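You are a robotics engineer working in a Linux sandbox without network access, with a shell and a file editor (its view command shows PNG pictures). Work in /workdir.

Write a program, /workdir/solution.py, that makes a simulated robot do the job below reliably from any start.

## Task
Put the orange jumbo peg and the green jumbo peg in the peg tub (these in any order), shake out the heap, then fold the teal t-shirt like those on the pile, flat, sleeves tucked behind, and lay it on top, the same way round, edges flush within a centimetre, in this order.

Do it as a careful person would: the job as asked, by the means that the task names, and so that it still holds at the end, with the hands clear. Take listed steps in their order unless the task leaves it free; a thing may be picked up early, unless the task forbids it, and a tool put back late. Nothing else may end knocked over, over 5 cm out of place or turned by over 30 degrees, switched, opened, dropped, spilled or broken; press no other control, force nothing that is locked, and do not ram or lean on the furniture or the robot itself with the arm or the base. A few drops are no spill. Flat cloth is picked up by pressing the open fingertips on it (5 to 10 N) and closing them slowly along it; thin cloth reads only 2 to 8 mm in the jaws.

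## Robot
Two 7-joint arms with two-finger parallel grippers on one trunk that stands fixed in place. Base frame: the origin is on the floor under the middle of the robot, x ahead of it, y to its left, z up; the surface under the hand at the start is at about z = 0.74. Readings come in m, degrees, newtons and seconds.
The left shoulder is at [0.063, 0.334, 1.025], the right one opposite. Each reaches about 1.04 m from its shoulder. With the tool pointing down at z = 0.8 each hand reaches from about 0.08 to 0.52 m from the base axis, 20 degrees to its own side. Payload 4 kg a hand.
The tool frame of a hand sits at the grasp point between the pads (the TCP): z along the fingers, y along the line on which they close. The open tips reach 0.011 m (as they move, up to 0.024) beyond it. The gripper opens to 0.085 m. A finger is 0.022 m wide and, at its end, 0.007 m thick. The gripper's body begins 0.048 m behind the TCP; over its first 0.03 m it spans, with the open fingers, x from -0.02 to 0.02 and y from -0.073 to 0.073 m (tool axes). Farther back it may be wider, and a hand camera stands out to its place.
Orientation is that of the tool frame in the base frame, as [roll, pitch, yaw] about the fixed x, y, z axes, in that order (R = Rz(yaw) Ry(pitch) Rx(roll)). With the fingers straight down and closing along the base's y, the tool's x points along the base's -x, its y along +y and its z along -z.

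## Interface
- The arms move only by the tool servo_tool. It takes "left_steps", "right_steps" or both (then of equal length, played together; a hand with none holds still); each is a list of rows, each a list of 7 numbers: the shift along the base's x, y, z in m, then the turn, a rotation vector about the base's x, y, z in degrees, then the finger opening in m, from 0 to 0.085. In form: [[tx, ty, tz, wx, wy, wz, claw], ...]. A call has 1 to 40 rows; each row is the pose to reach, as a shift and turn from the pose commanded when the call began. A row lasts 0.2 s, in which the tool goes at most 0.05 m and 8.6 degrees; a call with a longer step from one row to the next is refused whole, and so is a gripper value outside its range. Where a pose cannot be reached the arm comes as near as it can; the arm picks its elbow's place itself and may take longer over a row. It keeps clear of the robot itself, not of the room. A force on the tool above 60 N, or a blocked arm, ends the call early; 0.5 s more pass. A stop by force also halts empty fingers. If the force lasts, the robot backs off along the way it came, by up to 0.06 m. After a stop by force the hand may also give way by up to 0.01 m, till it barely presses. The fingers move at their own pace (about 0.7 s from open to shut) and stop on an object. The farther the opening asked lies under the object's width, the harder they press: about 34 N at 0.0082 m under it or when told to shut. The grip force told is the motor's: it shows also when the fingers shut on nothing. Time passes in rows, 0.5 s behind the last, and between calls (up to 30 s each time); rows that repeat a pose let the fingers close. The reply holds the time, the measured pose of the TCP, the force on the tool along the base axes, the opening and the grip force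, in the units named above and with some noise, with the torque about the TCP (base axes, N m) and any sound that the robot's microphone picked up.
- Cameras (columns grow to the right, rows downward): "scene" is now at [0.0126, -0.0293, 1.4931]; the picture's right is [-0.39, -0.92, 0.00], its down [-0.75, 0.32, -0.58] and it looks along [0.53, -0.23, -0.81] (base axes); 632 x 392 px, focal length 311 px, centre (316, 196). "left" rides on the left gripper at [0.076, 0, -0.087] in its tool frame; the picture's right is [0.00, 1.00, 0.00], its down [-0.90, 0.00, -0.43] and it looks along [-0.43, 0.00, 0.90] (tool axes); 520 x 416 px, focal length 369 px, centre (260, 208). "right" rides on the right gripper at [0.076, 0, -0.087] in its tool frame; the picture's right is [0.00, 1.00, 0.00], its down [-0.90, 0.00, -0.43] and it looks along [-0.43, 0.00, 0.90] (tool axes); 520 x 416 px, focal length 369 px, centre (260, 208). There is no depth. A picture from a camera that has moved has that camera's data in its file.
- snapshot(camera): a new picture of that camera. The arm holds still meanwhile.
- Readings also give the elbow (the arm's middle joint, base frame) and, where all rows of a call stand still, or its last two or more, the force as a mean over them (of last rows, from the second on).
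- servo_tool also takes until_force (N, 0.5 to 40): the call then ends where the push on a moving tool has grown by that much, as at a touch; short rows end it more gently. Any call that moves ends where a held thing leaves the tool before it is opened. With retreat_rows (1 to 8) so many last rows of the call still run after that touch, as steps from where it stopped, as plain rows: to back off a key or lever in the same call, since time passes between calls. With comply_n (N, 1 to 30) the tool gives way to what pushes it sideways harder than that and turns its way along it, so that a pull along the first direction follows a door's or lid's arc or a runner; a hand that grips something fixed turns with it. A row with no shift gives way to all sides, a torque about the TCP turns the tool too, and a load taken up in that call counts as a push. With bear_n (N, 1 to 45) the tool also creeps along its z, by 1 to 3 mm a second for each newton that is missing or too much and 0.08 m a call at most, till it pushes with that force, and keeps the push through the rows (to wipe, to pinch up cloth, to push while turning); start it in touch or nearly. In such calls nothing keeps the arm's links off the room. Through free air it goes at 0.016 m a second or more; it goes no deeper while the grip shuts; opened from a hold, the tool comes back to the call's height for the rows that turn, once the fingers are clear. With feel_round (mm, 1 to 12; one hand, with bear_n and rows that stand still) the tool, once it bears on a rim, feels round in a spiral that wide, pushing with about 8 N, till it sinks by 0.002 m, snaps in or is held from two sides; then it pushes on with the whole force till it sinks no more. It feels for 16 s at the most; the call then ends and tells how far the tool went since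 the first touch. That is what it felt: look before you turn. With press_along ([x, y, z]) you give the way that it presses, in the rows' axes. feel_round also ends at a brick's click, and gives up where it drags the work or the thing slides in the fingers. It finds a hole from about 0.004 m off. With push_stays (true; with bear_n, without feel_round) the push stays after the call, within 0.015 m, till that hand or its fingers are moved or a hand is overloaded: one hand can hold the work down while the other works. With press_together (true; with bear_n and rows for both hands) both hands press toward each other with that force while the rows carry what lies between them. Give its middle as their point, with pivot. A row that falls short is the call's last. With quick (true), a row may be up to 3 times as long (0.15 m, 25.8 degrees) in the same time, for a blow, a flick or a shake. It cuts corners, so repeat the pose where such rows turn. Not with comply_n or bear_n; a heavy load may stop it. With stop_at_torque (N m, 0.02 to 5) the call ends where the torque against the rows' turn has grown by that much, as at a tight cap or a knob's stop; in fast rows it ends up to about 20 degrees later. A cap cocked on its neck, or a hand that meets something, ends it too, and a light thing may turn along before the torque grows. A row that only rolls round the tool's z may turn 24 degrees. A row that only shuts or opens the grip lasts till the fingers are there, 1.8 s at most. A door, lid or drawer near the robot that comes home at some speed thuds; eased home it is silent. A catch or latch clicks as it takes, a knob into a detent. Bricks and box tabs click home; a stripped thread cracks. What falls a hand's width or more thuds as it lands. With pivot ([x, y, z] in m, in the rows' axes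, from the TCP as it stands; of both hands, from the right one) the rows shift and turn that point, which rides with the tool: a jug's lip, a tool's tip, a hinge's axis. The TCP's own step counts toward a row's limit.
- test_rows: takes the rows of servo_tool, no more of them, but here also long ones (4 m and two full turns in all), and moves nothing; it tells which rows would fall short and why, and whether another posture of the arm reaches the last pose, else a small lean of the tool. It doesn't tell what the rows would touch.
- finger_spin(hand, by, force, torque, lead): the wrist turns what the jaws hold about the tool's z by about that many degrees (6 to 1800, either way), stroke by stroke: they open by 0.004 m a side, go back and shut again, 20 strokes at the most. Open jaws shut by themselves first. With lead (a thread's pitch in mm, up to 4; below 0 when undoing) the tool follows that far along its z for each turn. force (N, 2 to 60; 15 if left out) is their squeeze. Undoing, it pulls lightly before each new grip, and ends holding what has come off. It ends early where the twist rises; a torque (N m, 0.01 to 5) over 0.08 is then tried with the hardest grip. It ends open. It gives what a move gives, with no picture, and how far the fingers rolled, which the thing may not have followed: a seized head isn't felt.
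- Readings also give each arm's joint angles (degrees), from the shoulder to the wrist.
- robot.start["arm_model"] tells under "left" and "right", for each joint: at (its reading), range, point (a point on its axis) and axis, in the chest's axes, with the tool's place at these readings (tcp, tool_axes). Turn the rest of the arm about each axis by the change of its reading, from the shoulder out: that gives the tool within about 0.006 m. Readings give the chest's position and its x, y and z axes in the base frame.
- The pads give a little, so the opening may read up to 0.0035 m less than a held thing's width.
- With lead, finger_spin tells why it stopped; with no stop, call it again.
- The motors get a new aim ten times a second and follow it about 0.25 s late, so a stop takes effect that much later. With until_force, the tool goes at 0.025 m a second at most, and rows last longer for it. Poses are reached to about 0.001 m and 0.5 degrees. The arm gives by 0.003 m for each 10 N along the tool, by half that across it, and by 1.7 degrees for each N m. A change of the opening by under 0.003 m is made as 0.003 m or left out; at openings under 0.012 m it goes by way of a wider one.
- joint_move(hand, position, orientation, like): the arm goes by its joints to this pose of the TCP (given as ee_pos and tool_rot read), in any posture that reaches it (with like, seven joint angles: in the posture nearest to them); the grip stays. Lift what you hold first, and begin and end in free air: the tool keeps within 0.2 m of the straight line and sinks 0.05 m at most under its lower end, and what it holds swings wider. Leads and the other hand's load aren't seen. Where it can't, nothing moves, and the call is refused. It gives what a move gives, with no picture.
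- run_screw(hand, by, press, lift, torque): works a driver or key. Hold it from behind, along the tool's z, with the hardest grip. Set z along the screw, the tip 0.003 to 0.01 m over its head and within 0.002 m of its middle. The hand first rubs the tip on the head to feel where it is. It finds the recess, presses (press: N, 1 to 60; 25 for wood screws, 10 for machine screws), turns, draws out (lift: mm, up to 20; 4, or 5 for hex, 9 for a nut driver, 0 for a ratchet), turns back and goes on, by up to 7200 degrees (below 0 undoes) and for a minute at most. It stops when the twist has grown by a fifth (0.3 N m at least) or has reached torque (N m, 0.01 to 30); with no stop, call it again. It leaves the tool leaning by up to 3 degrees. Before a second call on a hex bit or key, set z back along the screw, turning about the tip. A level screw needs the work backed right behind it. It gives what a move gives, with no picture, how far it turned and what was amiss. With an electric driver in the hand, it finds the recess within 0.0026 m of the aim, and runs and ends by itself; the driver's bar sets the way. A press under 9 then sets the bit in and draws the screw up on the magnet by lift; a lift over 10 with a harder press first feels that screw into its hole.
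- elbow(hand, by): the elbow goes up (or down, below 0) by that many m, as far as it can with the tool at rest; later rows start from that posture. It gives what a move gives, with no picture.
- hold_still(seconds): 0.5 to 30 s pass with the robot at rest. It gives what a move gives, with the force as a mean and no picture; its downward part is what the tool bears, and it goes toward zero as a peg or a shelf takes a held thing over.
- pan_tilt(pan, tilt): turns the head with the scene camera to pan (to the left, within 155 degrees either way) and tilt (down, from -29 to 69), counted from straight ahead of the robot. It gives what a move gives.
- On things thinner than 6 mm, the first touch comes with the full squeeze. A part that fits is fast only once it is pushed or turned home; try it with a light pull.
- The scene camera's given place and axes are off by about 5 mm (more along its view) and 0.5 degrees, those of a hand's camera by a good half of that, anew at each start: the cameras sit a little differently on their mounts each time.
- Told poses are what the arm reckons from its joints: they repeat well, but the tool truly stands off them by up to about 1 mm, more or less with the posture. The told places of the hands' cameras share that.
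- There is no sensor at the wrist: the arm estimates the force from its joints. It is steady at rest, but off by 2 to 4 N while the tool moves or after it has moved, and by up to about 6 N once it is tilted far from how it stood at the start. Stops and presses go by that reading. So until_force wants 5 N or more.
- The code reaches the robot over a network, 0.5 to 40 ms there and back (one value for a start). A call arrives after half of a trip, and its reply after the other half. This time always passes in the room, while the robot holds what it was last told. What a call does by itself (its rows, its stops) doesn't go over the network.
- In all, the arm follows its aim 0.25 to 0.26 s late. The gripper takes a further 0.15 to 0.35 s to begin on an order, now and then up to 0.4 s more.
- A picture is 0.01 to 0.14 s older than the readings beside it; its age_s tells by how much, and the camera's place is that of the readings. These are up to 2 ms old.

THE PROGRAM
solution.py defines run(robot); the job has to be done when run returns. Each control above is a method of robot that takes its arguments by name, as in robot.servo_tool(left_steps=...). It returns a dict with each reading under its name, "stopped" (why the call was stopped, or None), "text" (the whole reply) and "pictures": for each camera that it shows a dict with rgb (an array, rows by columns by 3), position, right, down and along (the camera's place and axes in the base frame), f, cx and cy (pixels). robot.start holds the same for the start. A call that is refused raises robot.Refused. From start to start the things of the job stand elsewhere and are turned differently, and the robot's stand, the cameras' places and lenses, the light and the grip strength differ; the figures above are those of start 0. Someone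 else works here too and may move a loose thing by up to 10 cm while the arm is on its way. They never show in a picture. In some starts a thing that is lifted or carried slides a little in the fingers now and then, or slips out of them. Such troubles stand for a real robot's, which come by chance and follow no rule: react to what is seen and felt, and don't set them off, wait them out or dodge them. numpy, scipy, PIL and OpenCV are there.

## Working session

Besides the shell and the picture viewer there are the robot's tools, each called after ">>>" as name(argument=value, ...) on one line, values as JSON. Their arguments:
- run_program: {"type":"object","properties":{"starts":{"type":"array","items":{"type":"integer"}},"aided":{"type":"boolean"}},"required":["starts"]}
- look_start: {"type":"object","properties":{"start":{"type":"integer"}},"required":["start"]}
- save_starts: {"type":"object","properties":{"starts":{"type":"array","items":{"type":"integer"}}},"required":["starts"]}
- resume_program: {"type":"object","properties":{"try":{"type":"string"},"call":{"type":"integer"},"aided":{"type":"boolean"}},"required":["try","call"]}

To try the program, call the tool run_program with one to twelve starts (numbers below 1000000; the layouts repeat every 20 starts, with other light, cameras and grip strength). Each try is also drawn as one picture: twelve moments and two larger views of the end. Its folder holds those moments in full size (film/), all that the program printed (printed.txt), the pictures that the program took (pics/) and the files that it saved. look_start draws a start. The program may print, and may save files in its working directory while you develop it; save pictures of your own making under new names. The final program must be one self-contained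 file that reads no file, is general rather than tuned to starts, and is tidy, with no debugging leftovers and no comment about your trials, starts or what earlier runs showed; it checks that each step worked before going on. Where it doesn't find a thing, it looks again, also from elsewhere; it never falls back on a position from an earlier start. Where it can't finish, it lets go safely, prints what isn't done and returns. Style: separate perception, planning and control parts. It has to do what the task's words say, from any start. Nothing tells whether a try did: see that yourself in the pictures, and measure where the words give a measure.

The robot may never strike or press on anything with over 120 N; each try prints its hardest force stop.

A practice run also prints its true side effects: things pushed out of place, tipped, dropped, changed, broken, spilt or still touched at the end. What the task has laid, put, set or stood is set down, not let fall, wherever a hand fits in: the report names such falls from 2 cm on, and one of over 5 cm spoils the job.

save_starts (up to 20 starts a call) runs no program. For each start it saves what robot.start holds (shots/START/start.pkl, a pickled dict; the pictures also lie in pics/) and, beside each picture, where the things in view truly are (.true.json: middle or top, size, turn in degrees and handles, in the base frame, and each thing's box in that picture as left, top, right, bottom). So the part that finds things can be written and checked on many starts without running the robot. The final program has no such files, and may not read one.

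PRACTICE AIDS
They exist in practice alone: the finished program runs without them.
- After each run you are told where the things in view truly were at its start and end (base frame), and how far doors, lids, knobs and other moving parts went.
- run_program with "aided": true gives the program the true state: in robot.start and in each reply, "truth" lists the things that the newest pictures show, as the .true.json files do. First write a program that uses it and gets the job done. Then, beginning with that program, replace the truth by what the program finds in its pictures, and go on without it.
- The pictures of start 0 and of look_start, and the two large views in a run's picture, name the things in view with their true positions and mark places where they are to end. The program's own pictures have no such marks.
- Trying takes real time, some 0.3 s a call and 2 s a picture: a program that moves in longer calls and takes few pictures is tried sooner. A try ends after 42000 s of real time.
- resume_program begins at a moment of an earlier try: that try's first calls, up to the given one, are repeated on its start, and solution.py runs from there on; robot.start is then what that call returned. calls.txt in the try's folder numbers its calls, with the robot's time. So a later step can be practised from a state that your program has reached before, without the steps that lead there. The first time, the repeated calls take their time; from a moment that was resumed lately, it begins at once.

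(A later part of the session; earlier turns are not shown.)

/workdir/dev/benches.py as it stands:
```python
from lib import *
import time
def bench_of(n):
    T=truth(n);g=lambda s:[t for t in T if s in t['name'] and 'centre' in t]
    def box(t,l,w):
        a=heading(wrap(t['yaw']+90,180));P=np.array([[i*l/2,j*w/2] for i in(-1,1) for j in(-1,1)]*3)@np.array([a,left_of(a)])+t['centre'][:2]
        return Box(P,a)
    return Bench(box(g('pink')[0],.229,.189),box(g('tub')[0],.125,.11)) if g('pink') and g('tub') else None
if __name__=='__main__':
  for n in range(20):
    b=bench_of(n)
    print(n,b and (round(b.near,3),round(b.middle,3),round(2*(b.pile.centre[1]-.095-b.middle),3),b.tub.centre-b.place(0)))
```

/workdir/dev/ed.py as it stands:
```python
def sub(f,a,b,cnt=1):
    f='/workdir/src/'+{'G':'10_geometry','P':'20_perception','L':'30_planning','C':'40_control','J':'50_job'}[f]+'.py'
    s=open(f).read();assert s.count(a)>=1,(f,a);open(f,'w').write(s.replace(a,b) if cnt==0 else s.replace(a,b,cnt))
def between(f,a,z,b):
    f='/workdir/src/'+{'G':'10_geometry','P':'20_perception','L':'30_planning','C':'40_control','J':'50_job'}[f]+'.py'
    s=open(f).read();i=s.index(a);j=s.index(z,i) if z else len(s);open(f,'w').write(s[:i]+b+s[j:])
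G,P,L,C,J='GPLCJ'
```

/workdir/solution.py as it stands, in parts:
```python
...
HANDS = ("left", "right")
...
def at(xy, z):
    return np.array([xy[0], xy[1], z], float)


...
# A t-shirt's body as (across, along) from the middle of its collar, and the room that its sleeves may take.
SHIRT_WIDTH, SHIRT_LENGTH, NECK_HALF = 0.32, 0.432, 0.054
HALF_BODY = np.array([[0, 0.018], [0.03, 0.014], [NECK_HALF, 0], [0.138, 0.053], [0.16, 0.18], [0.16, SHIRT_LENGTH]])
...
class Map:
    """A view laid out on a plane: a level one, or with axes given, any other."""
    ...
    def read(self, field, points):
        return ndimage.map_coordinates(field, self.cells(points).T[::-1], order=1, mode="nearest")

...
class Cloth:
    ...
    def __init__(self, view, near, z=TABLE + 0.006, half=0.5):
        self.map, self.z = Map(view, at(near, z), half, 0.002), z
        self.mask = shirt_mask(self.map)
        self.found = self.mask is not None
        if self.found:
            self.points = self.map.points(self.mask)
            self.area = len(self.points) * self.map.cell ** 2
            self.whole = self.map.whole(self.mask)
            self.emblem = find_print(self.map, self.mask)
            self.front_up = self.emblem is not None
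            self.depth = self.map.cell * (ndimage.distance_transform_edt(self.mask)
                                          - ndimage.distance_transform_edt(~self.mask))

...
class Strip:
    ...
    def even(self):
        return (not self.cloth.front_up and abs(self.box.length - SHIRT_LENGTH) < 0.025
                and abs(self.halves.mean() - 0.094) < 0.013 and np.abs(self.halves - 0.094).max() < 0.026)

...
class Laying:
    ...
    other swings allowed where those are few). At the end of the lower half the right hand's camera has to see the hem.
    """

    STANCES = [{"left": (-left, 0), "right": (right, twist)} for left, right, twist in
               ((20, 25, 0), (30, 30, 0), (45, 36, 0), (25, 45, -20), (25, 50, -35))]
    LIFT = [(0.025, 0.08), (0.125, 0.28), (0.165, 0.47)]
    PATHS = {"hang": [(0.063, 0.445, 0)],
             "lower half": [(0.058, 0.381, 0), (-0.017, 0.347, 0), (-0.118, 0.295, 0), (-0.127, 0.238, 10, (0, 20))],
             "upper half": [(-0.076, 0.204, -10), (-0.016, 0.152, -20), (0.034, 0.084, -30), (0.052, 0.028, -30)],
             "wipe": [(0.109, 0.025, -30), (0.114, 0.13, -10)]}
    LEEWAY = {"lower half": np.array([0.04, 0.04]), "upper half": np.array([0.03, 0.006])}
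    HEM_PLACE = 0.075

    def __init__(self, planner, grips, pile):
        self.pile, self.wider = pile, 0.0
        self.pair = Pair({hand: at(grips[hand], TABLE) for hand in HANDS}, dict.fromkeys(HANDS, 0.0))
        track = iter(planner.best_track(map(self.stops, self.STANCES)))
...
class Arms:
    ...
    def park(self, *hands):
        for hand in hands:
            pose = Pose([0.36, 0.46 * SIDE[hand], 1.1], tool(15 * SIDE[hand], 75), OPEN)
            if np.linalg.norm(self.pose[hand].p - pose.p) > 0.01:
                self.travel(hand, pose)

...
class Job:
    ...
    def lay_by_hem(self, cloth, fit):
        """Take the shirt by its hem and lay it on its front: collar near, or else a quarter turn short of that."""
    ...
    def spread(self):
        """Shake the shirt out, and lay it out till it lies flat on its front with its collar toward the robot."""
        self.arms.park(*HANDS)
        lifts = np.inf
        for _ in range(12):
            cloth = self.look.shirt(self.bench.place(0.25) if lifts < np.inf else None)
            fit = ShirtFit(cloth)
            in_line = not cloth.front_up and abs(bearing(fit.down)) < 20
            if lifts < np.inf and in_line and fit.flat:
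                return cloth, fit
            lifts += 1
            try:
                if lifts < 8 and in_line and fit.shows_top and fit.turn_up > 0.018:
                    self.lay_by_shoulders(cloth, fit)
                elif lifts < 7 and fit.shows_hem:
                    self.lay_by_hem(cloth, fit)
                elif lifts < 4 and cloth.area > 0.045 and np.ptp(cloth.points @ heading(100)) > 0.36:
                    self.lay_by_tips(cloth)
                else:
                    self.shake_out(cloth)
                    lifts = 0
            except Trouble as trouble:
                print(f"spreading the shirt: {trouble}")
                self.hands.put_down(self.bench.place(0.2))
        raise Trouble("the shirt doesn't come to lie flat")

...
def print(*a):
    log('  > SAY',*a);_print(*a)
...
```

```bash
cd /workdir; grep -E "FIT|SAY|done|front_on|STRIP|lower_half|upper_half|OVERHANG" runs/023_start266/log.txt | cut -c1-170; for s in 252 253 254 255 256 257 258 259 261 262 265; do echo == $s; grep -E "FIT|SAY|lay_by|shake_out|STRIP|lower_half|upper_half|OVERHANG" runs/023_start$s/log.txt | sed -e 's/  > //' | awk '/FIT/{last=$0;next} /done/{printf "%s ",$1;next} /STRIP/{print ""; print last} {print}' | cut -c1-150; done
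```

```text
  > FIT area 0.026 front False cover 0.20 spill 0.002 hem 0.45 top 0.27 up 0.283 down 141 collar [ 0.739 -0.418]
  > shake_out done 
  > FIT area 0.100 front True cover 0.73 spill 0.032 hem 0.61 top 0.37 up 0.045 down -101 collar [0.679 0.069]
  > lay_by_tips done 
  > FIT area 0.104 front False cover 0.73 spill 0.003 hem 0.86 top 0.39 up 0.112 down -165 collar [ 0.854 -0.103]
  > front_on False
  > lay_by_hem done 
  > FIT area 0.124 front True cover 0.87 spill 0.002 hem 0.90 top 0.78 up 0.041 down 6 collar [ 0.351 -0.189]
  > front_on True
  > lay_by_hem done 
  > FIT area 0.116 front False cover 0.83 spill 0.005 hem 0.91 top 0.75 up 0.061 down 90 collar [ 0.485 -0.403]
  > front_on False
  > lay_by_hem done 
  > FIT area 0.121 front False cover 0.85 spill 0.006 hem 0.91 top 0.68 up 0.052 down -1 collar [ 0.349 -0.148]
  > SAY spreading the shirt: the right hand doesn't hold the shirt
  > FIT area 0.024 front False cover 0.18 spill 0.002 hem 0.44 top 0.33 up 0.409 down 149 collar [ 0.763 -0.378]
  > shake_out done 
  > FIT area 0.085 front False cover 0.60 spill 0.003 hem 0.55 top 0.26 up 0.013 down -109 collar [0.76  0.092]
  > SAY EXC TimeoutError: cap
== 252
shake_out lay_by_tips lay_by_hem lay_by_hem 
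FIT area 0.136 front False cover 0.96 spill 0.008 hem 0.89 top 0.74 up -0.002 down 4 collar [ 0.347 -0.209]
STRIP [ 0.575 -0.2  ] 4 len 0.444 mean 0.095 min 0.092 max 0.099 even True
lower_half [0.077 0.003]
upper_half [0.007 0.003] 
upper_half [0.014 0.004] 
upper_half [-0.002  0.003] 
OVERHANG misfit 0.0068 off 0.0082 rough 0.051
SAY neat True True
OVERHANG misfit 0.0068 off 0.0062 rough 0.056
SAY EXC TimeoutError: first cycle
== 253
SAY orange peg: a finger met something
shake_out lay_by_tips lay_by_hem lay_by_hem 
FIT area 0.139 front False cover 0.97 spill 0.010 hem 0.93 top 0.77 up -0.002 down 8 collar [ 0.476 -0.011]
STRIP [0.702 0.02 ] 7 len 0.431 mean 0.092 min 0.085 max 0.101 even True
lower_half [ 0.083 -0.   ]
upper_half [0.014 0.003] 
upper_half [ 0.008 -0.006] 
upper_half [ 0.005 -0.004] 
OVERHANG misfit 0.0098 off 0.0141 rough 0.044
SAY neat False True
OVERHANG misfit 0.0098 off 0.0141 rough 0.043
SAY EXC TimeoutError: first cycle
== 254
shake_out lay_by_tips lay_by_hem lay_by_hem 
FIT area 0.143 front False cover 0.97 spill 0.022 hem 0.94 top 0.71 up -0.009 down 4 collar [ 0.433 -0.159]
STRIP [ 0.649 -0.133] 5 len 0.434 mean 0.097 min 0.090 max 0.106 even True
lower_half [ 0.083 -0.016]
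lower_half [ 0.073 -0.008]
lower_half [ 0.071 -0.005]
upper_half [ 0.014 -0.011] 
upper_half [ 0.007 -0.006] 
upper_half [ 0.002 -0.004] 
OVERHANG misfit 0.0089 off 0.0221 rough 0.088
SAY neat False False
OVERHANG misfit 0.0089 off 0.0201 rough 0.092
SAY EXC TimeoutError: first cycle
== 255
shake_out lay_by_tips lay_by_hem lay_by_hem 
FIT area 0.136 front False cover 0.96 spill 0.008 hem 0.88 top 0.75 up -0.001 down 8 collar [ 0.425 -0.047]
STRIP [ 0.648 -0.012] 9 len 0.437 mean 0.096 min 0.092 max 0.099 even True
lower_half [ 0.076 -0.013]
lower_half [0.083 0.004]
upper_half [0.004 0.005] 
OVERHANG misfit 0.0064 off 0.0040 rough 0.052
SAY neat True True
OVERHANG misfit 0.0064 off 0.0040 rough 0.054
SAY EXC TimeoutError: first cycle
== 256
shake_out lay_by_hem lay_by_shoulders 
FIT area 0.132 front False cover 0.98 spill 0.014 hem 0.97 top 0.71 up -0.004 down 8 collar [ 0.381 -0.109]
STRIP [ 0.603 -0.089] 7 len 0.435 mean 0.103 min 0.090 max 0.120 even True
lower_half [0.092 0.004]
lower_half [ 0.083 -0.002]
upper_half [-0.025 -0.004] 
upper_half [-0.001 -0.003] 
OVERHANG misfit 0.0273 off 0.0160 rough 0.231
SAY neat False False
OVERHANG misfit 0.0274 off 0.0160 rough 0.213
SAY EXC TimeoutError: first cycle
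== 257
shake_out lay_by_tips lay_by_hem lay_by_hem 
FIT area 0.136 front False cover 0.95 spill 0.008 hem 0.80 top 0.76 up -0.000 down 1 collar [ 0.378 -0.187]
STRIP [ 0.602 -0.178] 2 len 0.432 mean 0.092 min 0.089 max 0.108 even True
lower_half [ 0.071 -0.012]
lower_half [ 0.079 -0.006]
lower_half [ 0.077 -0.   ]
upper_half [ 0.008 -0.002] 
upper_half [ 0.008 -0.   ] 
upper_half [0.001 0.002] 
OVERHANG misfit 0.0077 off 0.0020 rough 0.043
SAY neat True True
OVERHANG misfit 0.0072 off 0.0020 rough 0.044
SAY EXC TimeoutError: first cycle
== 258
shake_out lay_by_hem lay_by_hem 
FIT area 0.137 front False cover 0.96 spill 0.009 hem 0.89 top 0.74 up -0.000 down 3 collar [ 0.332 -0.088]
STRIP [ 0.554 -0.077] 4 len 0.435 mean 0.093 min 0.088 max 0.102 even True
lower_half [0.082 0.014]
lower_half [ 0.084 -0.001]
upper_half [ 0.005 -0.004] 
OVERHANG misfit 0.0089 off 0.0041 rough 0.088
SAY neat False True
OVERHANG misfit 0.0092 off 0.0041 rough 0.069
SAY EXC TimeoutError: first cycle
== 259
shake_out lay_by_tips lay_by_hem lay_by_hem 
FIT area 0.139 front False cover 0.98 spill 0.014 hem 0.94 top 0.77 up -0.003 down 4 collar [ 0.341 -0.145]
STRIP [ 0.565 -0.131] 7 len 0.440 mean 0.095 min 0.087 max 0.101 even True
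lower_half [ 0.079 -0.   ]
upper_half [ 0.    -0.006] 
upper_half [ 0.001 -0.005] 
OVERHANG misfit 0.0066 off 0.0084 rough 0.067
SAY neat True True
OVERHANG misfit 0.0066 off 0.0084 rough 0.074
SAY EXC TimeoutError: first cycle
== 261
shake_out lay_by_tips lay_by_hem lay_by_hem 
FIT area 0.141 front False cover 0.99 spill 0.020 hem 0.94 top 0.78 up -0.006 down 4 collar [ 0.338 -0.142]
STRIP [ 0.563 -0.131] 6 len 0.437 mean 0.096 min 0.089 max 0.102 even True
lower_half [0.076 0.011]
lower_half [ 0.091 -0.002]
lower_half [ 0.079 -0.002]
upper_half [-0.002  0.001] 
OVERHANG misfit 0.0049 off 0.0061 rough 0.064
SAY neat True True
OVERHANG misfit 0.0051 off 0.0041 rough 0.061
SAY EXC TimeoutError: first cycle
== 262
shake_out lay_by_tips lay_by_hem lay_by_hem 
FIT area 0.135 front False cover 0.95 spill 0.006 hem 0.87 top 0.78 up -0.000 down 4 collar [ 0.375 -0.225]
STRIP [ 0.601 -0.209] 6 len 0.437 mean 0.089 min 0.082 max 0.094 even True
lower_half [ 0.07 -0.01]
lower_half [0.077 0.002]
upper_half [0.02  0.004] 
upper_half [0.013 0.001] 
upper_half [-0.002 -0.   ] 
OVERHANG misfit 0.0104 off 0.0076 rough 0.048
SAY neat False False
OVERHANG misfit 0.0108 off 0.0076 rough 0.061
SAY EXC TimeoutError: first cycle
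== 265
shake_out lay_by_tips lay_by_hem lay_by_hem 
FIT area 0.138 front False cover 0.97 spill 0.008 hem 0.96 top 0.79 up -0.002 down 4 collar [ 0.347 -0.114]
STRIP [ 0.572 -0.097] 3 len 0.434 mean 0.095 min 0.089 max 0.102 even True
lower_half [0.063 0.001]
lower_half [0.08  0.003]
upper_half [ 0.006 -0.002] 
upper_half [ 0.002 -0.002] 
OVERHANG misfit 0.0077 off 0.0041 rough 0.052
SAY neat True True
OVERHANG misfit 0.0081 off 0.0040 rough 0.057
SAY EXC TimeoutError: first cycle
```

```bash
cd /workdir; cat dev/p2.py; cat dev/dry.py | head -60
```

```text
"""p2.py run starts: every packet seen (top view) or last scene view, with measures"""
from ex import *
import re
def events(run,n):
    d=f'/workdir/runs/{run}_start{n}';L=open(d+'/log.txt').read().split('\n')
    fs=sorted(glob.glob(d+'/pics/*.png'),key=lambda f:int(os.path.basename(f).split('_')[0]));fs=[f for f in fs if '/000_' not in f];k=-1;E=[];pile=None;tr=None
    for l in L:
        if ' snap ' in l: k+=1;tr=l
        if l.startswith('pile'):
            x=[float(v) for v in re.findall(r'-?\d+\.\d*',l)];a=heading(x[2])
            pile=Box(np.array([[i*x[3]/2,j*x[4]/2] for i in(-1,1) for j in(-1,1)]*3)@np.array([a,left_of(a)])+x[:2],a)
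        if l.startswith('  > ') and k>=0: E.append((l[4:],fs[k],pile,k,fs,tr))
    return E
def starts(run): return [d.split('start')[1] for d in sorted(glob.glob(f'/workdir/runs/{run}_*'))]
if __name__=='__main__':
    run=sys.argv[1];ims=[]
    for n in (sys.argv[2].split(',') if len(sys.argv)>2 else starts(run)):
        for l,f,b,k,fs,tr in events(run,n):
            if l.startswith('OVERHANG'):
                im=pileview(f,b,n+' '+l[16:22],half=.15,cell=.00085);ims.append(im)
                c=cloth_on_pile(V(f),b,.008);P=b.local(c.points);h=np.array([b.length,b.width])/2
                s=side_edges(P,np.arange(-.08,.061,.02));o=np.percentile(P,[.1,99.9],0)
                t=[x for x in truth(int(n)) if 'pink' in x['name']]
                print(n,'near %d far %d right %d left %d'%tuple(np.round(1e3*np.array([-o[0,0]-h[0],o[1,0]-h[0],-o[0,1]-h[1],o[1,1]-h[1]]))),'R',(1e3*(-s[:,0]-h[1])).round().astype(int),'L',(1e3*(s[:,1]-h[1])).round().astype(int),'print',c.front_up and (b.local(c.emblem)*1e3).round(),'top',tr.split('top ')[1][:5] if 'top ' in tr else '')
    mont(ims,6 if len(ims)>15 else 5,'/workdir/view/a.png',1)
"""dry run of solution.py's late steps on synthetic pictures"""
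import pickle,glob,os,sys
from benches import bench_of
G={};os.chdir('/tmp');exec(compile(open('/workdir/solution.py').read(),'solution','exec'),G);globals().update({k:v for k,v in G.items() if k not in('print','__builtins__')})
G['log']=lambda *a:sys.stdout.write(' '.join(map(str,a))+'\n')
start=pickle.load(open('/workdir/shots/19/start.pkl','rb'))
class R:
    Refused=KeyError
    def __init__(s): s.start=start
def synth(centre,h,polys):
    pos=at(centre,TABLE+h);ax=np.array([[0,-1,0],[-1,0,0],[0,0,-1.]]);im=np.full((416,520,3),150,np.uint8)
    for P,z,col in polys:
        L=(np.array([at(p,z) for p in P])-pos)@ax.T
        cv2.fillPoly(im,[np.round(L[:,:2]/L[:,2:]*300+[260,208]).astype(np.int32)],col)
    return View(dict(rgb=im,position=pos,right=ax[0],down=ax[1],along=ax[2],f=300,cx=260,cy=208))
TEAL,PINK,YEL=(20,140,140),(220,120,160),(240,200,30)
for n in (13,5):
    job=Job(R());A=job.arms
    def play(rows,**o):
        for h,r in rows.items():
            for a,b in zip([A.pose[h]]+r,r): assert np.linalg.norm(a.p-b.p)<.05 and a.angle_to(b)<8.6
            A.pose[h]=r[-1]
        print('   play',len(r),{h[0]:A.pose[h].tip for h in rows},o)
    A.play=play;A.travel=lambda h,p:A.pose.__setitem__(h,p);A.holds=lambda h,t:t<0.005;A.turn_head=lambda *a:0
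    A.body=lambda h:A.kinematics[h].body(A.kinematics[h].posture(np.array([0.36,0.46*SIDE[h],1.1]),tool(15*SIDE[h],75)))
    b=bench_of(n);job.bench=job.planner.bench=Bench(b.pile,b.tub);p=b.pile
    rect=lambda a,c,w:[p.place(a,-w),p.place(c,-w),p.place(c,w),p.place(a,w)]
    pink=([p.place(*q) for q in((-.114,-.094),(.11,-.094),(.11,-.04),(.095,0),(.11,.04),(.11,.094),(-.114,.094))],PILE_TOP-.015,PINK)
    sh=lambda P:[job.folding_place(v)+u*heading(95) for u,v in P]
    flat=synth(job.folding_place(.2),.58,[(sh(BODY),TABLE,TEAL),(sh([(.138,.053),(.24,.1),(.2,.2),(-.2,.2),(-.24,.1),(-.138,.053)]),TABLE,TEAL)])
    strip=synth(job.folding_place(.2),.58,[(sh(np.c_[np.clip(BODY[:,0],-.09,.09),BODY[:,1]]),TABLE,TEAL)])
    pile=synth(p.centre,.42,[pink]);low=synth(p.centre,.42,[pink,(rect(-.1,.09,.09),PILE_TOP,TEAL)])
    pack=synth(p.centre,.42,[pink,(rect(-.114,.114,.094),PILE_TOP+.008,TEAL),(rect(-.06,.03,.04),PILE_TOP+.02,YEL)])
    Q=[flat,pile,pile,strip,low,low,low,pack,pack,pack,pack,pack,pack]
    A.view=lambda c:(print('   view',c),Q.pop(0))[1]
    cl=Cloth(flat,job.folding_place(.2));ft=ShirtFit(cl);job.spread=lambda:(cl,ft)
    try: job.fold_shirt()
    except (IndexError,TimeoutError) as e: print('second attempt')
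```

```bash
cd /workdir; for d in runs/02[0-3]_*; do echo -n "$(basename $d) "; grep -E "FIT|lay_by|shake_out|STRIP|OVERHANG|SAY" $d/log.txt | sed -e 's/  > //' | awk '/FIT/{ if ($3>0.125) printf "[%s %s t%s u%s d%s] ",$3,substr($5,1,1),$13,$15,$17;next} /done/{printf "%s ",toupper(substr($1,8,2));next} /STRIP/{printf "STRIP(%s,%s) ", $(NF-6),$(NF-2);next} /OVERHANG/{printf "P(%s,%s,%s) ",$3,$5,$7;next} /SAY/{printf "!"}'; echo; done | cut -c1-330
```

```text
020_start201 UT TI HE HE [0.141 F t0.79 u-0.007 d8] STRIP(87,86) STRIP(87,92) P(-0.001,0.008],[-0.018) 
020_start202 UT TI HE [0.128 F t0.46 u0.013 d93] HE [0.138 F t0.75 u-0.001 d5] STRIP(84,79) STRIP(82,80) P(0.007,0.002],[-0.01) 
020_start203 UT TI HE [0.128 F t0.80 u0.022 d2] SH [0.128 F t0.69 u0.004 d2] STRIP(90,90) STRIP(88,90) P(-0.004,0.024],[-0.028) 
020_start205 UT TI HE HE [0.136 F t0.77 u-0.001 d6] STRIP(82,90) STRIP(85,88) P(0.001,0.024],[-0.016) 
020_start207 UT TI [0.130 F t0.68 u0.023 d91] HE [0.136 F t0.79 u0.001 d-1] STRIP(78,75) STRIP(78,77) P(-0.006,-0.001],[-0.024) 
020_start208 UT TI HE HE [0.140 F t0.75 u-0.003 d6] STRIP(88,75) STRIP(86,83) P(0.002,0.002,print) 
020_start209 
020_start212 UT TI HE [0.138 F t0.59 u0.012 d91] HE [0.140 F t0.75 u-0.003 d4] STRIP(84,83) STRIP(86,79) P(0.007,-0.003,print) 
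020_start213 UT TI HE [0.131 F t0.78 u0.003 d93] HE [0.135 F t0.77 u-0.002 d6] STRIP(86,81) STRIP(85,79) P(0.001,-0.005,print) 
020_start214 UT TI UT UT TI HE 
020_start217 UT TI HE [0.135 F t0.72 u0.002 d93] HE [0.138 F t0.74 u-0.001 d6] STRIP(84,76) STRIP(80,80) P(0.006,-0.003,print) 
020_start218 UT TI HE TI UT TI HE HE [0.139 F t0.75 u-0.002 d4] STRIP(91,89) STRIP(89,89) P(0.005,0.003,]) 
021_start220 UT TI HE [0.139 F t0.77 u-0.002 d91] ![0.139 F t0.78 u-0.002 d91] HE [0.137 F t0.75 u-0.003 d5] STRIP(0.095,0.100) P(0.0099,0.0126,0.071) !UT TI HE [0.136 F t0.68 u0.001 d90] HE [0.139 F t0.72 u-0.005 d6] STRIP(0.093,0.108) !
021_start221 UT TI HE HE [0.140 F t0.78 u-0.004 d5] STRIP(0.092,0.100) P(0.0123,0.0143,0.066) !UT TI HE SH HE [0.132 F t0.68 u-0.005 d6] HE [0.137 F t0.70 u-0.005 d6] !
021_start223 UT HE SH [0.135 F t0.64 u-0.004 d5] HE [0.140 F t0.65 u-0.007 d4] HE [0.140 F t0.66 u-0.007 d6] HE [0.139 F t0.73 u-0.005 d4] !UT TI HE SH [0.131 F t0.58 u-0.001 d3] HE [0.140 F t0.63 u-0.008 d5] HE [0.141 F t0.66 u-0.006 d4] HE [0.143 F t0.66 u-0.008 d6] !
021_start224 UT HE HE [0.140 F t0.71 u-0.005 d6] STRIP(0.090,0.097) P(0.0123,0.0100,0.096) !UT TI HE SH [0.133 F t0.66 u-0.004 d6] HE [0.139 F t0.69 u-0.009 d4] STRIP(0.096,0.099) P(0.0120,0.0027,0.173) !!
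021_start226 UT HE [0.132 F t0.79 u0.001 d92] HE [0.136 F t0.78 u-0.001 d7] STRIP(0.084,0.093) P(0.0105,0.0035,0.073) !UT UT TI HE [0.136 F t0.75 u-0.000 d92] HE [0.139 F t0.74 u-0.003 d3] STRIP(0.085,0.091) !
021_start229 !UT TI HE SH [0.131 F t0.63 u-0.003 d5] HE [0.140 F t0.69 u-0.007 d2] HE [0.139 F t0.68 u-0.008 d4] HE [0.142 F t0.69 u-0.008 d6] STRIP(0.099,0.102) !UT TI HE SH [0.134 F t0.67 u-0.005 d5] !
021_start230 UT TI HE HE [0.138 F t0.75 u-0.004 d7] STRIP(0.083,0.090) P(0.0144,0.0022,0.079) !!UT TI HE HE [0.139 F t0.74 u-0.002 d2] STRIP(0.086,0.092) !
021_start231 UT TI HE HE [0.135 F t0.74 u-0.000 d6] STRIP(0.100,0.109) !UT TI HE SH [0.127 F t0.48 u0.001 d0] HE [0.129 F t0.55 u0.002 d6] HE [0.129 F t0.57 u0.004 d3] HE [0.129 F t0.60 u0.006 d4] !
021_start233 UT TI HE [0.139 F t0.76 u-0.005 d91] HE [0.140 F t0.76 u-0.004 d7] STRIP(0.081,0.099) !UT TI HE [0.129 F t0.57 u0.026 d6] SH [0.129 F t0.65 u-0.001 d7] HE [0.141 F t0.70 u-0.006 d3] STRIP(0.098,0.105) !UT !
021_start234 UT TI HE HE [0.136 F t0.76 u-0.002 d5] STRIP(0.084,0.097) !UT TI HE HE SH [0.128 F t0.70 u0.009 d1] HE [0.133 F t0.73 u0.000 d4] STRIP(0.078,0.084) !!
021_start237 !UT TI HE [0.136 F t0.77 u-0.001 d93] HE [0.137 F t0.82 u-0.005 d4] STRIP(0.087,0.101) P(0.0074,0.0045,0.067) !
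021_start239 !UT HE [0.140 F t0.76 u-0.002 d90] HE [0.138 F t0.75 u-0.002 d6] STRIP(0.089,0.096) P(0.0095,0.0117,0.112) !UT TI HE [0.138 F t0.75 u-0.004 d93] HE [0.141 F t0.75 u-0.005 d6] STRIP(0.081,0.085) !UT !
022_start240 UT TI HE [0.129 F t0.41 u0.020 d93] HE [0.144 F t0.76 u-0.010 d4] STRIP(0.094,0.107) P(0.0048,0.0065,0.054) !
022_start241 UT TI HE HE [0.142 F t0.79 u-0.009 d5] STRIP(0.091,0.097) !UT !
022_start242 UT TI HE [0.137 F t0.74 u-0.000 d92] HE [0.140 F t0.77 u-0.006 d1] STRIP(0.083,0.095) P(0.0116,0.0090,0.169) !UT !
022_start243 UT HE SH [0.130 F t0.68 u0.000 d5] HE [0.137 F t0.68 u-0.002 d5] HE [0.138 F t0.68 u-0.001 d5] STRIP(0.088,0.090) P(0.0107,0.0052,0.050) !UT !
022_start244 UT TI HE !UT TI HE HE [0.137 F t0.79 u-0.002 d4] STRIP(0.094,0.098) P(0.0103,0.0062,0.059) !!
022_start245 UT HE HE [0.136 F t0.72 u-0.002 d6] STRIP(0.087,0.098) P(0.0162,0.0040,0.055) !UT TI !
022_start246 UT HE [0.134 F t0.81 u-0.000 d94] HE [0.138 F t0.75 u-0.003 d7] STRIP(0.083,0.087) P(0.0143,0.0076,0.045) !UT TI !
022_start247 UT TI TI HE [0.127 F t0.47 u0.028 d4] HE [0.127 F t0.55 u0.033 d3] SH [0.134 F t0.67 u-0.004 d7] HE [0.142 F t0.69 u-0.007 d6] STRIP(0.085,0.090) P(0.0133,0.0024,0.071) !!
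022_start248 UT TI HE HE [0.137 F t0.73 u-0.003 d3] STRIP(0.092,0.096) P(0.0102,0.0043,0.061) !UT !
022_start249 UT TI TI TI HE HE [0.137 F t0.75 u-0.004 d4] STRIP(0.090,0.096) P(0.0072,0.0042,0.043) !
022_start250 UT TI HE HE [0.137 F t0.81 u-0.002 d7] STRIP(0.094,0.098) P(0.0092,0.0018,0.113) !UT !
022_start251 UT TI TI TI HE HE [0.132 F t0.74 u0.001 d7] STRIP(0.092,0.098) P(0.0106,0.0087,0.081) !!
023_start252 UT TI HE [0.132 F t0.59 u0.006 d90] HE [0.136 F t0.74 u-0.002 d4] STRIP(0.095,0.099) P(0.0068,0.0082,0.051) !P(0.0068,0.0062,0.056) !
023_start253 !UT TI HE [0.137 F t0.79 u-0.003 d96] HE [0.139 F t0.77 u-0.002 d8] STRIP(0.092,0.101) P(0.0098,0.0141,0.044) !P(0.0098,0.0141,0.043) !
023_start254 UT TI HE HE [0.143 F t0.71 u-0.009 d4] STRIP(0.097,0.106) P(0.0089,0.0221,0.088) !P(0.0089,0.0201,0.092) !
023_start255 UT TI HE HE [0.136 F t0.75 u-0.001 d8] STRIP(0.096,0.099) P(0.0064,0.0040,0.052) !P(0.0064,0.0040,0.054) !
023_start256 UT HE [0.130 F t0.67 u0.034 d6] SH [0.132 F t0.71 u-0.004 d8] STRIP(0.103,0.120) P(0.0273,0.0160,0.231) !P(0.0274,0.0160,0.213) !
023_start257 UT TI HE [0.137 F t0.72 u-0.005 d91] HE [0.136 F t0.76 u-0.000 d1] STRIP(0.092,0.108) P(0.0077,0.0020,0.043) !P(0.0072,0.0020,0.044) !
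023_start258 UT HE HE [0.137 F t0.74 u-0.000 d3] STRIP(0.093,0.102) P(0.0089,0.0041,0.088) !P(0.0092,0.0041,0.069) !
023_start259 UT TI HE [0.137 F t0.77 u-0.003 d91] HE [0.139 F t0.77 u-0.003 d4] STRIP(0.095,0.101) P(0.0066,0.0084,0.067) !P(0.0066,0.0084,0.074) !
023_start261 UT TI HE HE [0.141 F t0.78 u-0.006 d4] STRIP(0.096,0.102) P(0.0049,0.0061,0.064) !P(0.0051,0.0041,0.061) !
023_start262 UT TI HE [0.132 F t0.63 u0.008 d89] HE [0.135 F t0.78 u-0.000 d4] STRIP(0.089,0.094) P(0.0104,0.0076,0.048) !P(0.0108,0.0076,0.061) !
023_start265 UT TI HE HE [0.138 F t0.79 u-0.002 d4] STRIP(0.095,0.102) P(0.0077,0.0041,0.052) !P(0.0081,0.0040,0.057) !
023_start266 UT TI HE HE HE !UT !
```

```bash
cd /workdir; cat > /tmp/e.py <<'E'
import sys;sys.path.insert(0,'/workdir/dev')
from ed import *
sub(J,'''        """Shake the shirt out, and lay it out till it lies flat on its front with its collar toward the robot."""
        self.arms.park(*HANDS)
        lifts = np.inf
''','''        """Shake the shirt out, and lay it out till it lies flat on its front with its collar toward the robot.

        It is laid by its hem last, because that spreads its sleeves.
        """
        self.arms.park(*HANDS)
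        lifts, by_hem = np.inf, False
''')
sub(J,'''            if lifts < np.inf and in_line and fit.flat:
                return cloth, fit
            lifts += 1
''','''            if by_hem and in_line and fit.flat:
                return cloth, fit
            lifts, by_hem = lifts + 1, False
''')
sub(J,'''                elif lifts < 7 and fit.shows_hem:
                    self.lay_by_hem(cloth, fit)
''','''                elif lifts < 8 and fit.shows_hem:
                    self.lay_by_hem(cloth, fit)
                    by_hem = True
''')
sub(J,'if lifts < 8 and in_line and fit.shows_top','if lifts < 7 and in_line and fit.shows_top')
sub(P,'abs(self.halves.mean() - 0.094) < 0.013 and np.abs(self.halves - 0.094).max() < 0.026','abs(self.halves.mean() - 0.094) < 0.009 and np.abs(self.halves - 0.094).max() < 0.022')
sub(L,'[(-0.076, 0.204, -10), (-0.016, 0.152, -20), (0.034, 0.084, -30), (0.052, 0.028, -30)]','[(-0.082, 0.204, -10), (-0.022, 0.152, -20), (0.028, 0.084, -30), (0.046, 0.028, -30)]')
E
python3 /tmp/e.py; cat src/*.py > solution.py; python3 -m py_compile solution.py
python3 - <<'E'
import ast,re,collections
s=open('/workdir/solution.py').read();t=ast.parse(s)
names=collections.Counter(re.findall(r'[A-Za-z_][A-Za-z_0-9]*',re.sub(r'""".*?"""','',s,flags=re.S)))
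for n in ast.walk(t):
    if isinstance(n,(ast.FunctionDef,ast.ClassDef)) and names[n.name]<2: print('unused',n.name)
    if isinstance(n,ast.Name) and isinstance(n.ctx,ast.Store) and names[n.id]<2: print('unused var',n.id)
    if isinstance(n,ast.Attribute) and isinstance(n.ctx,ast.Store) and len(re.findall(r'\.'+n.attr+r'\b',s))<2: print('unused attr',n.attr)
print(max(map(len,s.split('\n'))),len(s.split('\n')))
E
grep -n "#" solution.py; cd dev; python3 dry.py 2>&1 | tail -12
```

```text
unused run
unused var SHIRT_WIDTH
unused attr z
127 1555
28:# ---------------------------------------------------------------- geometry
174:# ---------------------------------------------------------------- perception
176:# hue range in degrees, least saturation, least brightness
181:# A t-shirt's body as (across, along) from the middle of its collar, and the room that its sleeves may take.
187:# Half of a peg's outline in mm, from its handles to its jaws, and the least match: lying on its side, or on one arm.
633:# ---------------------------------------------------------------- planning
946:# ---------------------------------------------------------------- control
1144:# ---------------------------------------------------------------- the job
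   view right
   play 15 {'l': array([0.503, 0.286, 0.81 ]), 'r': array([0.503, 0.13 , 0.81 ])} {}
   view scene
   play 12 {'l': array([0.375, 0.286, 1.006]), 'r': array([0.375, 0.13 , 1.006])} {}
   play 12 {'l': array([0.517, 0.284, 0.81 ]), 'r': array([0.517, 0.129, 0.81 ])} {}
   view scene
   play 12 {'l': array([0.389, 0.284, 1.006]), 'r': array([0.389, 0.129, 1.006])} {}
   play 12 {'l': array([0.531, 0.283, 0.81 ]), 'r': array([0.531, 0.128, 0.81 ])} {}
   view scene
   play 1 {'l': array([0.531, 0.283, 0.811]), 'r': array([0.531, 0.127, 0.811])} {}
   play 7 {'l': array([0.571, 0.283, 0.913]), 'r': array([0.571, 0.127, 0.913])} {}
   view left
```

```bash
cd /workdir; grep -n -B14 -A12 "SAY spreading" runs/023_start266/log.txt | cut -c1-200
```

```text
374-#161 joint 0  t=446.8 real=4394 
375-      l [ 0.462 -0.039  0.871] F [-0.3, 0.0, 1.8] gap 0.0851 0.0 q [ 42  41  -1  80   1  59 -42]
376-#162 joint 0  t=449.0 real=4396 
377-      r [ 0.458 -0.287  0.871] F [1.5, -1.2, -1.3] gap 0.0851 0.0 q [  6  26   0 110   0  44  -7]
378-#163 servo 4  t=450.8 real=4413 
379-      l [ 0.463 -0.037  0.772] F [-1.1, 0.1, 2.4] gap 0.0425 0.1 q [ 42  49  -1  84   1  46 -42]
380-      r [ 0.458 -0.288  0.772] F [-0.6, -2.1, 0.8] gap 0.0425 0.0 q [  5  37   0 115   0  27  -7]
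381-#164 servo 12 {'bear_n': 7.2, 'press_along': [0, 0, -1]} t=460.1 real=4687 
382-      l [ 0.464 -0.041  0.766] F [-0.1, -2.8, 7.1] gap 0.0037 25.2 q [ 42  50  -1  85   0  45 -41]
383-      r [ 0.459 -0.287  0.766] F [-0.4, 1.0, 7.8] gap 0.007 4.5 q [  6  38   0 115   0  27  -7]
384-  > track (0.6, {'l': [1, 0, 0, 15], 'r': [0, 0, 0, 15]}) 
385-#165 servo 13  t=463.6 real=4791 STOP stopped in row 12 (right hand): the held thing left the tool; the commanded pose is now the measured one
386-      l [ 0.446 -0.08   1.195] F [-0.8, 0.2, -1.1] gap 0.0033 25.3 q [ 47  31   0  37   1 102 -47]
387-      r [ 0.445 -0.338  1.197] F [0.4, 0.0, -0.7] gap 0.0 25.6 q [-5  5  3 74 -8 94  7]
388:  > SAY spreading the shirt: the right hand doesn't hold the shirt
389-#166 servo 1  t=465.3 real=4831 
390-      r [ 0.445 -0.338  1.197] F [0.4, 0.0, -0.6] gap 0.0851 0.0 q [-5  5  3 74 -8 94  7]
391-#167 joint 0  t=467.6 real=4884 
392-      r [ 0.36  -0.461  1.1  ] F [-0.7, -0.3, -0.7] gap 0.0851 0.0 q [-24  -9   2 107  -3  67  12]
393-#168 servo 4  t=468.9 real=4912  left hand out of reach, approached as far as the arm can: row 2 (row 2: joint 6 at its end (1 is at the shoulder); short by 0.012 m and 0.0 degrees)
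394-      l [ 0.458 -0.134  1.195] F [-0.9, 1.3, -1.4] gap 0.0033 25.6 q [ 50  48   1   5   0 118 -49]
395-#169 servo 9  t=471.7 real=4985 
396-      l [ 0.458 -0.135  0.834] F [0.1, -0.3, -0.3] gap 0.0033 25.5 q [ 50  46   0  79   2  46 -51]
397-#170 servo 14 {'until_force': 6} t=474.8 real=5115 STOP stopped in row 13 (left hand): the force on the tool changed by as much as was asked; the commanded pose now l
398-      l [ 0.458 -0.136  0.786] F [-1.5, 1.5, 2.0] gap 0.0033 24.9 q [ 50  50   0  81   1  40 -51]
399-#171 servo 1  t=476.1 real=5179 
400-      l [ 0.458 -0.134  0.785] F [-1.5, 0.1, 1.5] gap 0.04 0.1 q [ 50  50   0  81   2  39 -51]
```

```bash
cd /workdir; cat > /tmp/e.py <<'E'
import sys;sys.path.insert(0,'/workdir/dev')
from ed import *
sub(P,'SHIRT_WIDTH, SHIRT_LENGTH, NECK_HALF = 0.32, 0.432, 0.054','SHIRT_LENGTH, NECK_HALF = 0.432, 0.054')
sub(P,'self.map, self.z = Map(view, at(near, z), half, 0.002), z','self.map = Map(view, at(near, z), half, 0.002)')
E
python3 /tmp/e.py; for f in src/*.py; do echo $f; head -c 90 $f | head -2; tail -c 60 $f | cat -A | tail -4; done; cat src/*.py > solution.py; python3 -m py_compile solution.py; grep -n -B3 "^# -----" solution.py; python3 -m pyflakes solution.py 2>&1 | head; cd dev; python3 dry.py 2>&1 | tail -3; cp ../solution.py ../old/final_a.py
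```

```text
src/10_geometry.py
import cv2
import numpy as np
turn np.vstack([links, tcp + HAND_BALLS[:, :3] @ axes.T])$
$
$
src/20_perception.py
# ---------------------------------------------------------------- perception

              and self.roughness < 0.105 + 0.04 * leniency)$
src/30_planning.py
# ---------------------------------------------------------------- planning

hand, pose in poses.items()} for poses in self.parts[name]]$
src/40_control.py
# ---------------------------------------------------------------- control

rms.set_gap(held, 0.04)$
            self.arms.park(*held)$
$
$
src/50_job.py
# ---------------------------------------------------------------- the job

s are in the tub and the t-shirt lies folded on the pile.")$
25-    """A step did not work out."""
26-
27-
28:# ---------------------------------------------------------------- geometry
--
171-        return np.vstack([links, tcp + HAND_BALLS[:, :3] @ axes.T])
172-
173-
174:# ---------------------------------------------------------------- perception
--
630-        """Whether it is flush, centred and smooth; a leniency from 0 to 1 uses up the margin for errors of measure."""
631-        return (self.misfit < 0.0085 + 0.0015 * leniency and self.off_centre < 0.013 + 0.005 * leniency
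632-                and self.roughness < 0.105 + 0.04 * leniency)
633:# ---------------------------------------------------------------- planning
--
943-        return [{hand: pose.but(shift=at(shift[0] * self.pile.ahead
944-                                         + (shift[1] + SIDE[hand] * self.wider / 2) * self.pile.left, up))
945-                 for hand, pose in poses.items()} for poses in self.parts[name]]
946:# ---------------------------------------------------------------- control
--
1141-            self.arms.park(*held)
1142-
1143-
1144:# ---------------------------------------------------------------- the job
python3.13: No module named pyflakes
   play 1 {'l': array([0.531, 0.283, 0.811]), 'r': array([0.531, 0.127, 0.811])} {}
   play 7 {'l': array([0.571, 0.283, 0.913]), 'r': array([0.571, 0.127, 0.913])} {}
   view left
```

```bash
cd /workdir; printf '\n\n' >> src/20_perception.py; printf '\n\n' >> src/30_planning.py; cat src/*.py > solution.py; python3 - <<'E'
import ast,builtins,symtable
s=open('/workdir/solution.py').read();G={};exec(compile(s,'s','exec'),G)
def walk(t):
    for y in t.get_symbols():
        if y.is_global() and y.is_referenced() and y.get_name() not in G and not hasattr(builtins,y.get_name()): print('undefined',t.get_name(),y.get_name())
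    for c in t.get_children(): walk(c)
walk(symtable.symtable(s,'s','exec'))
E
cp solution.py old/final_a.py
```

```text
(no output)
```

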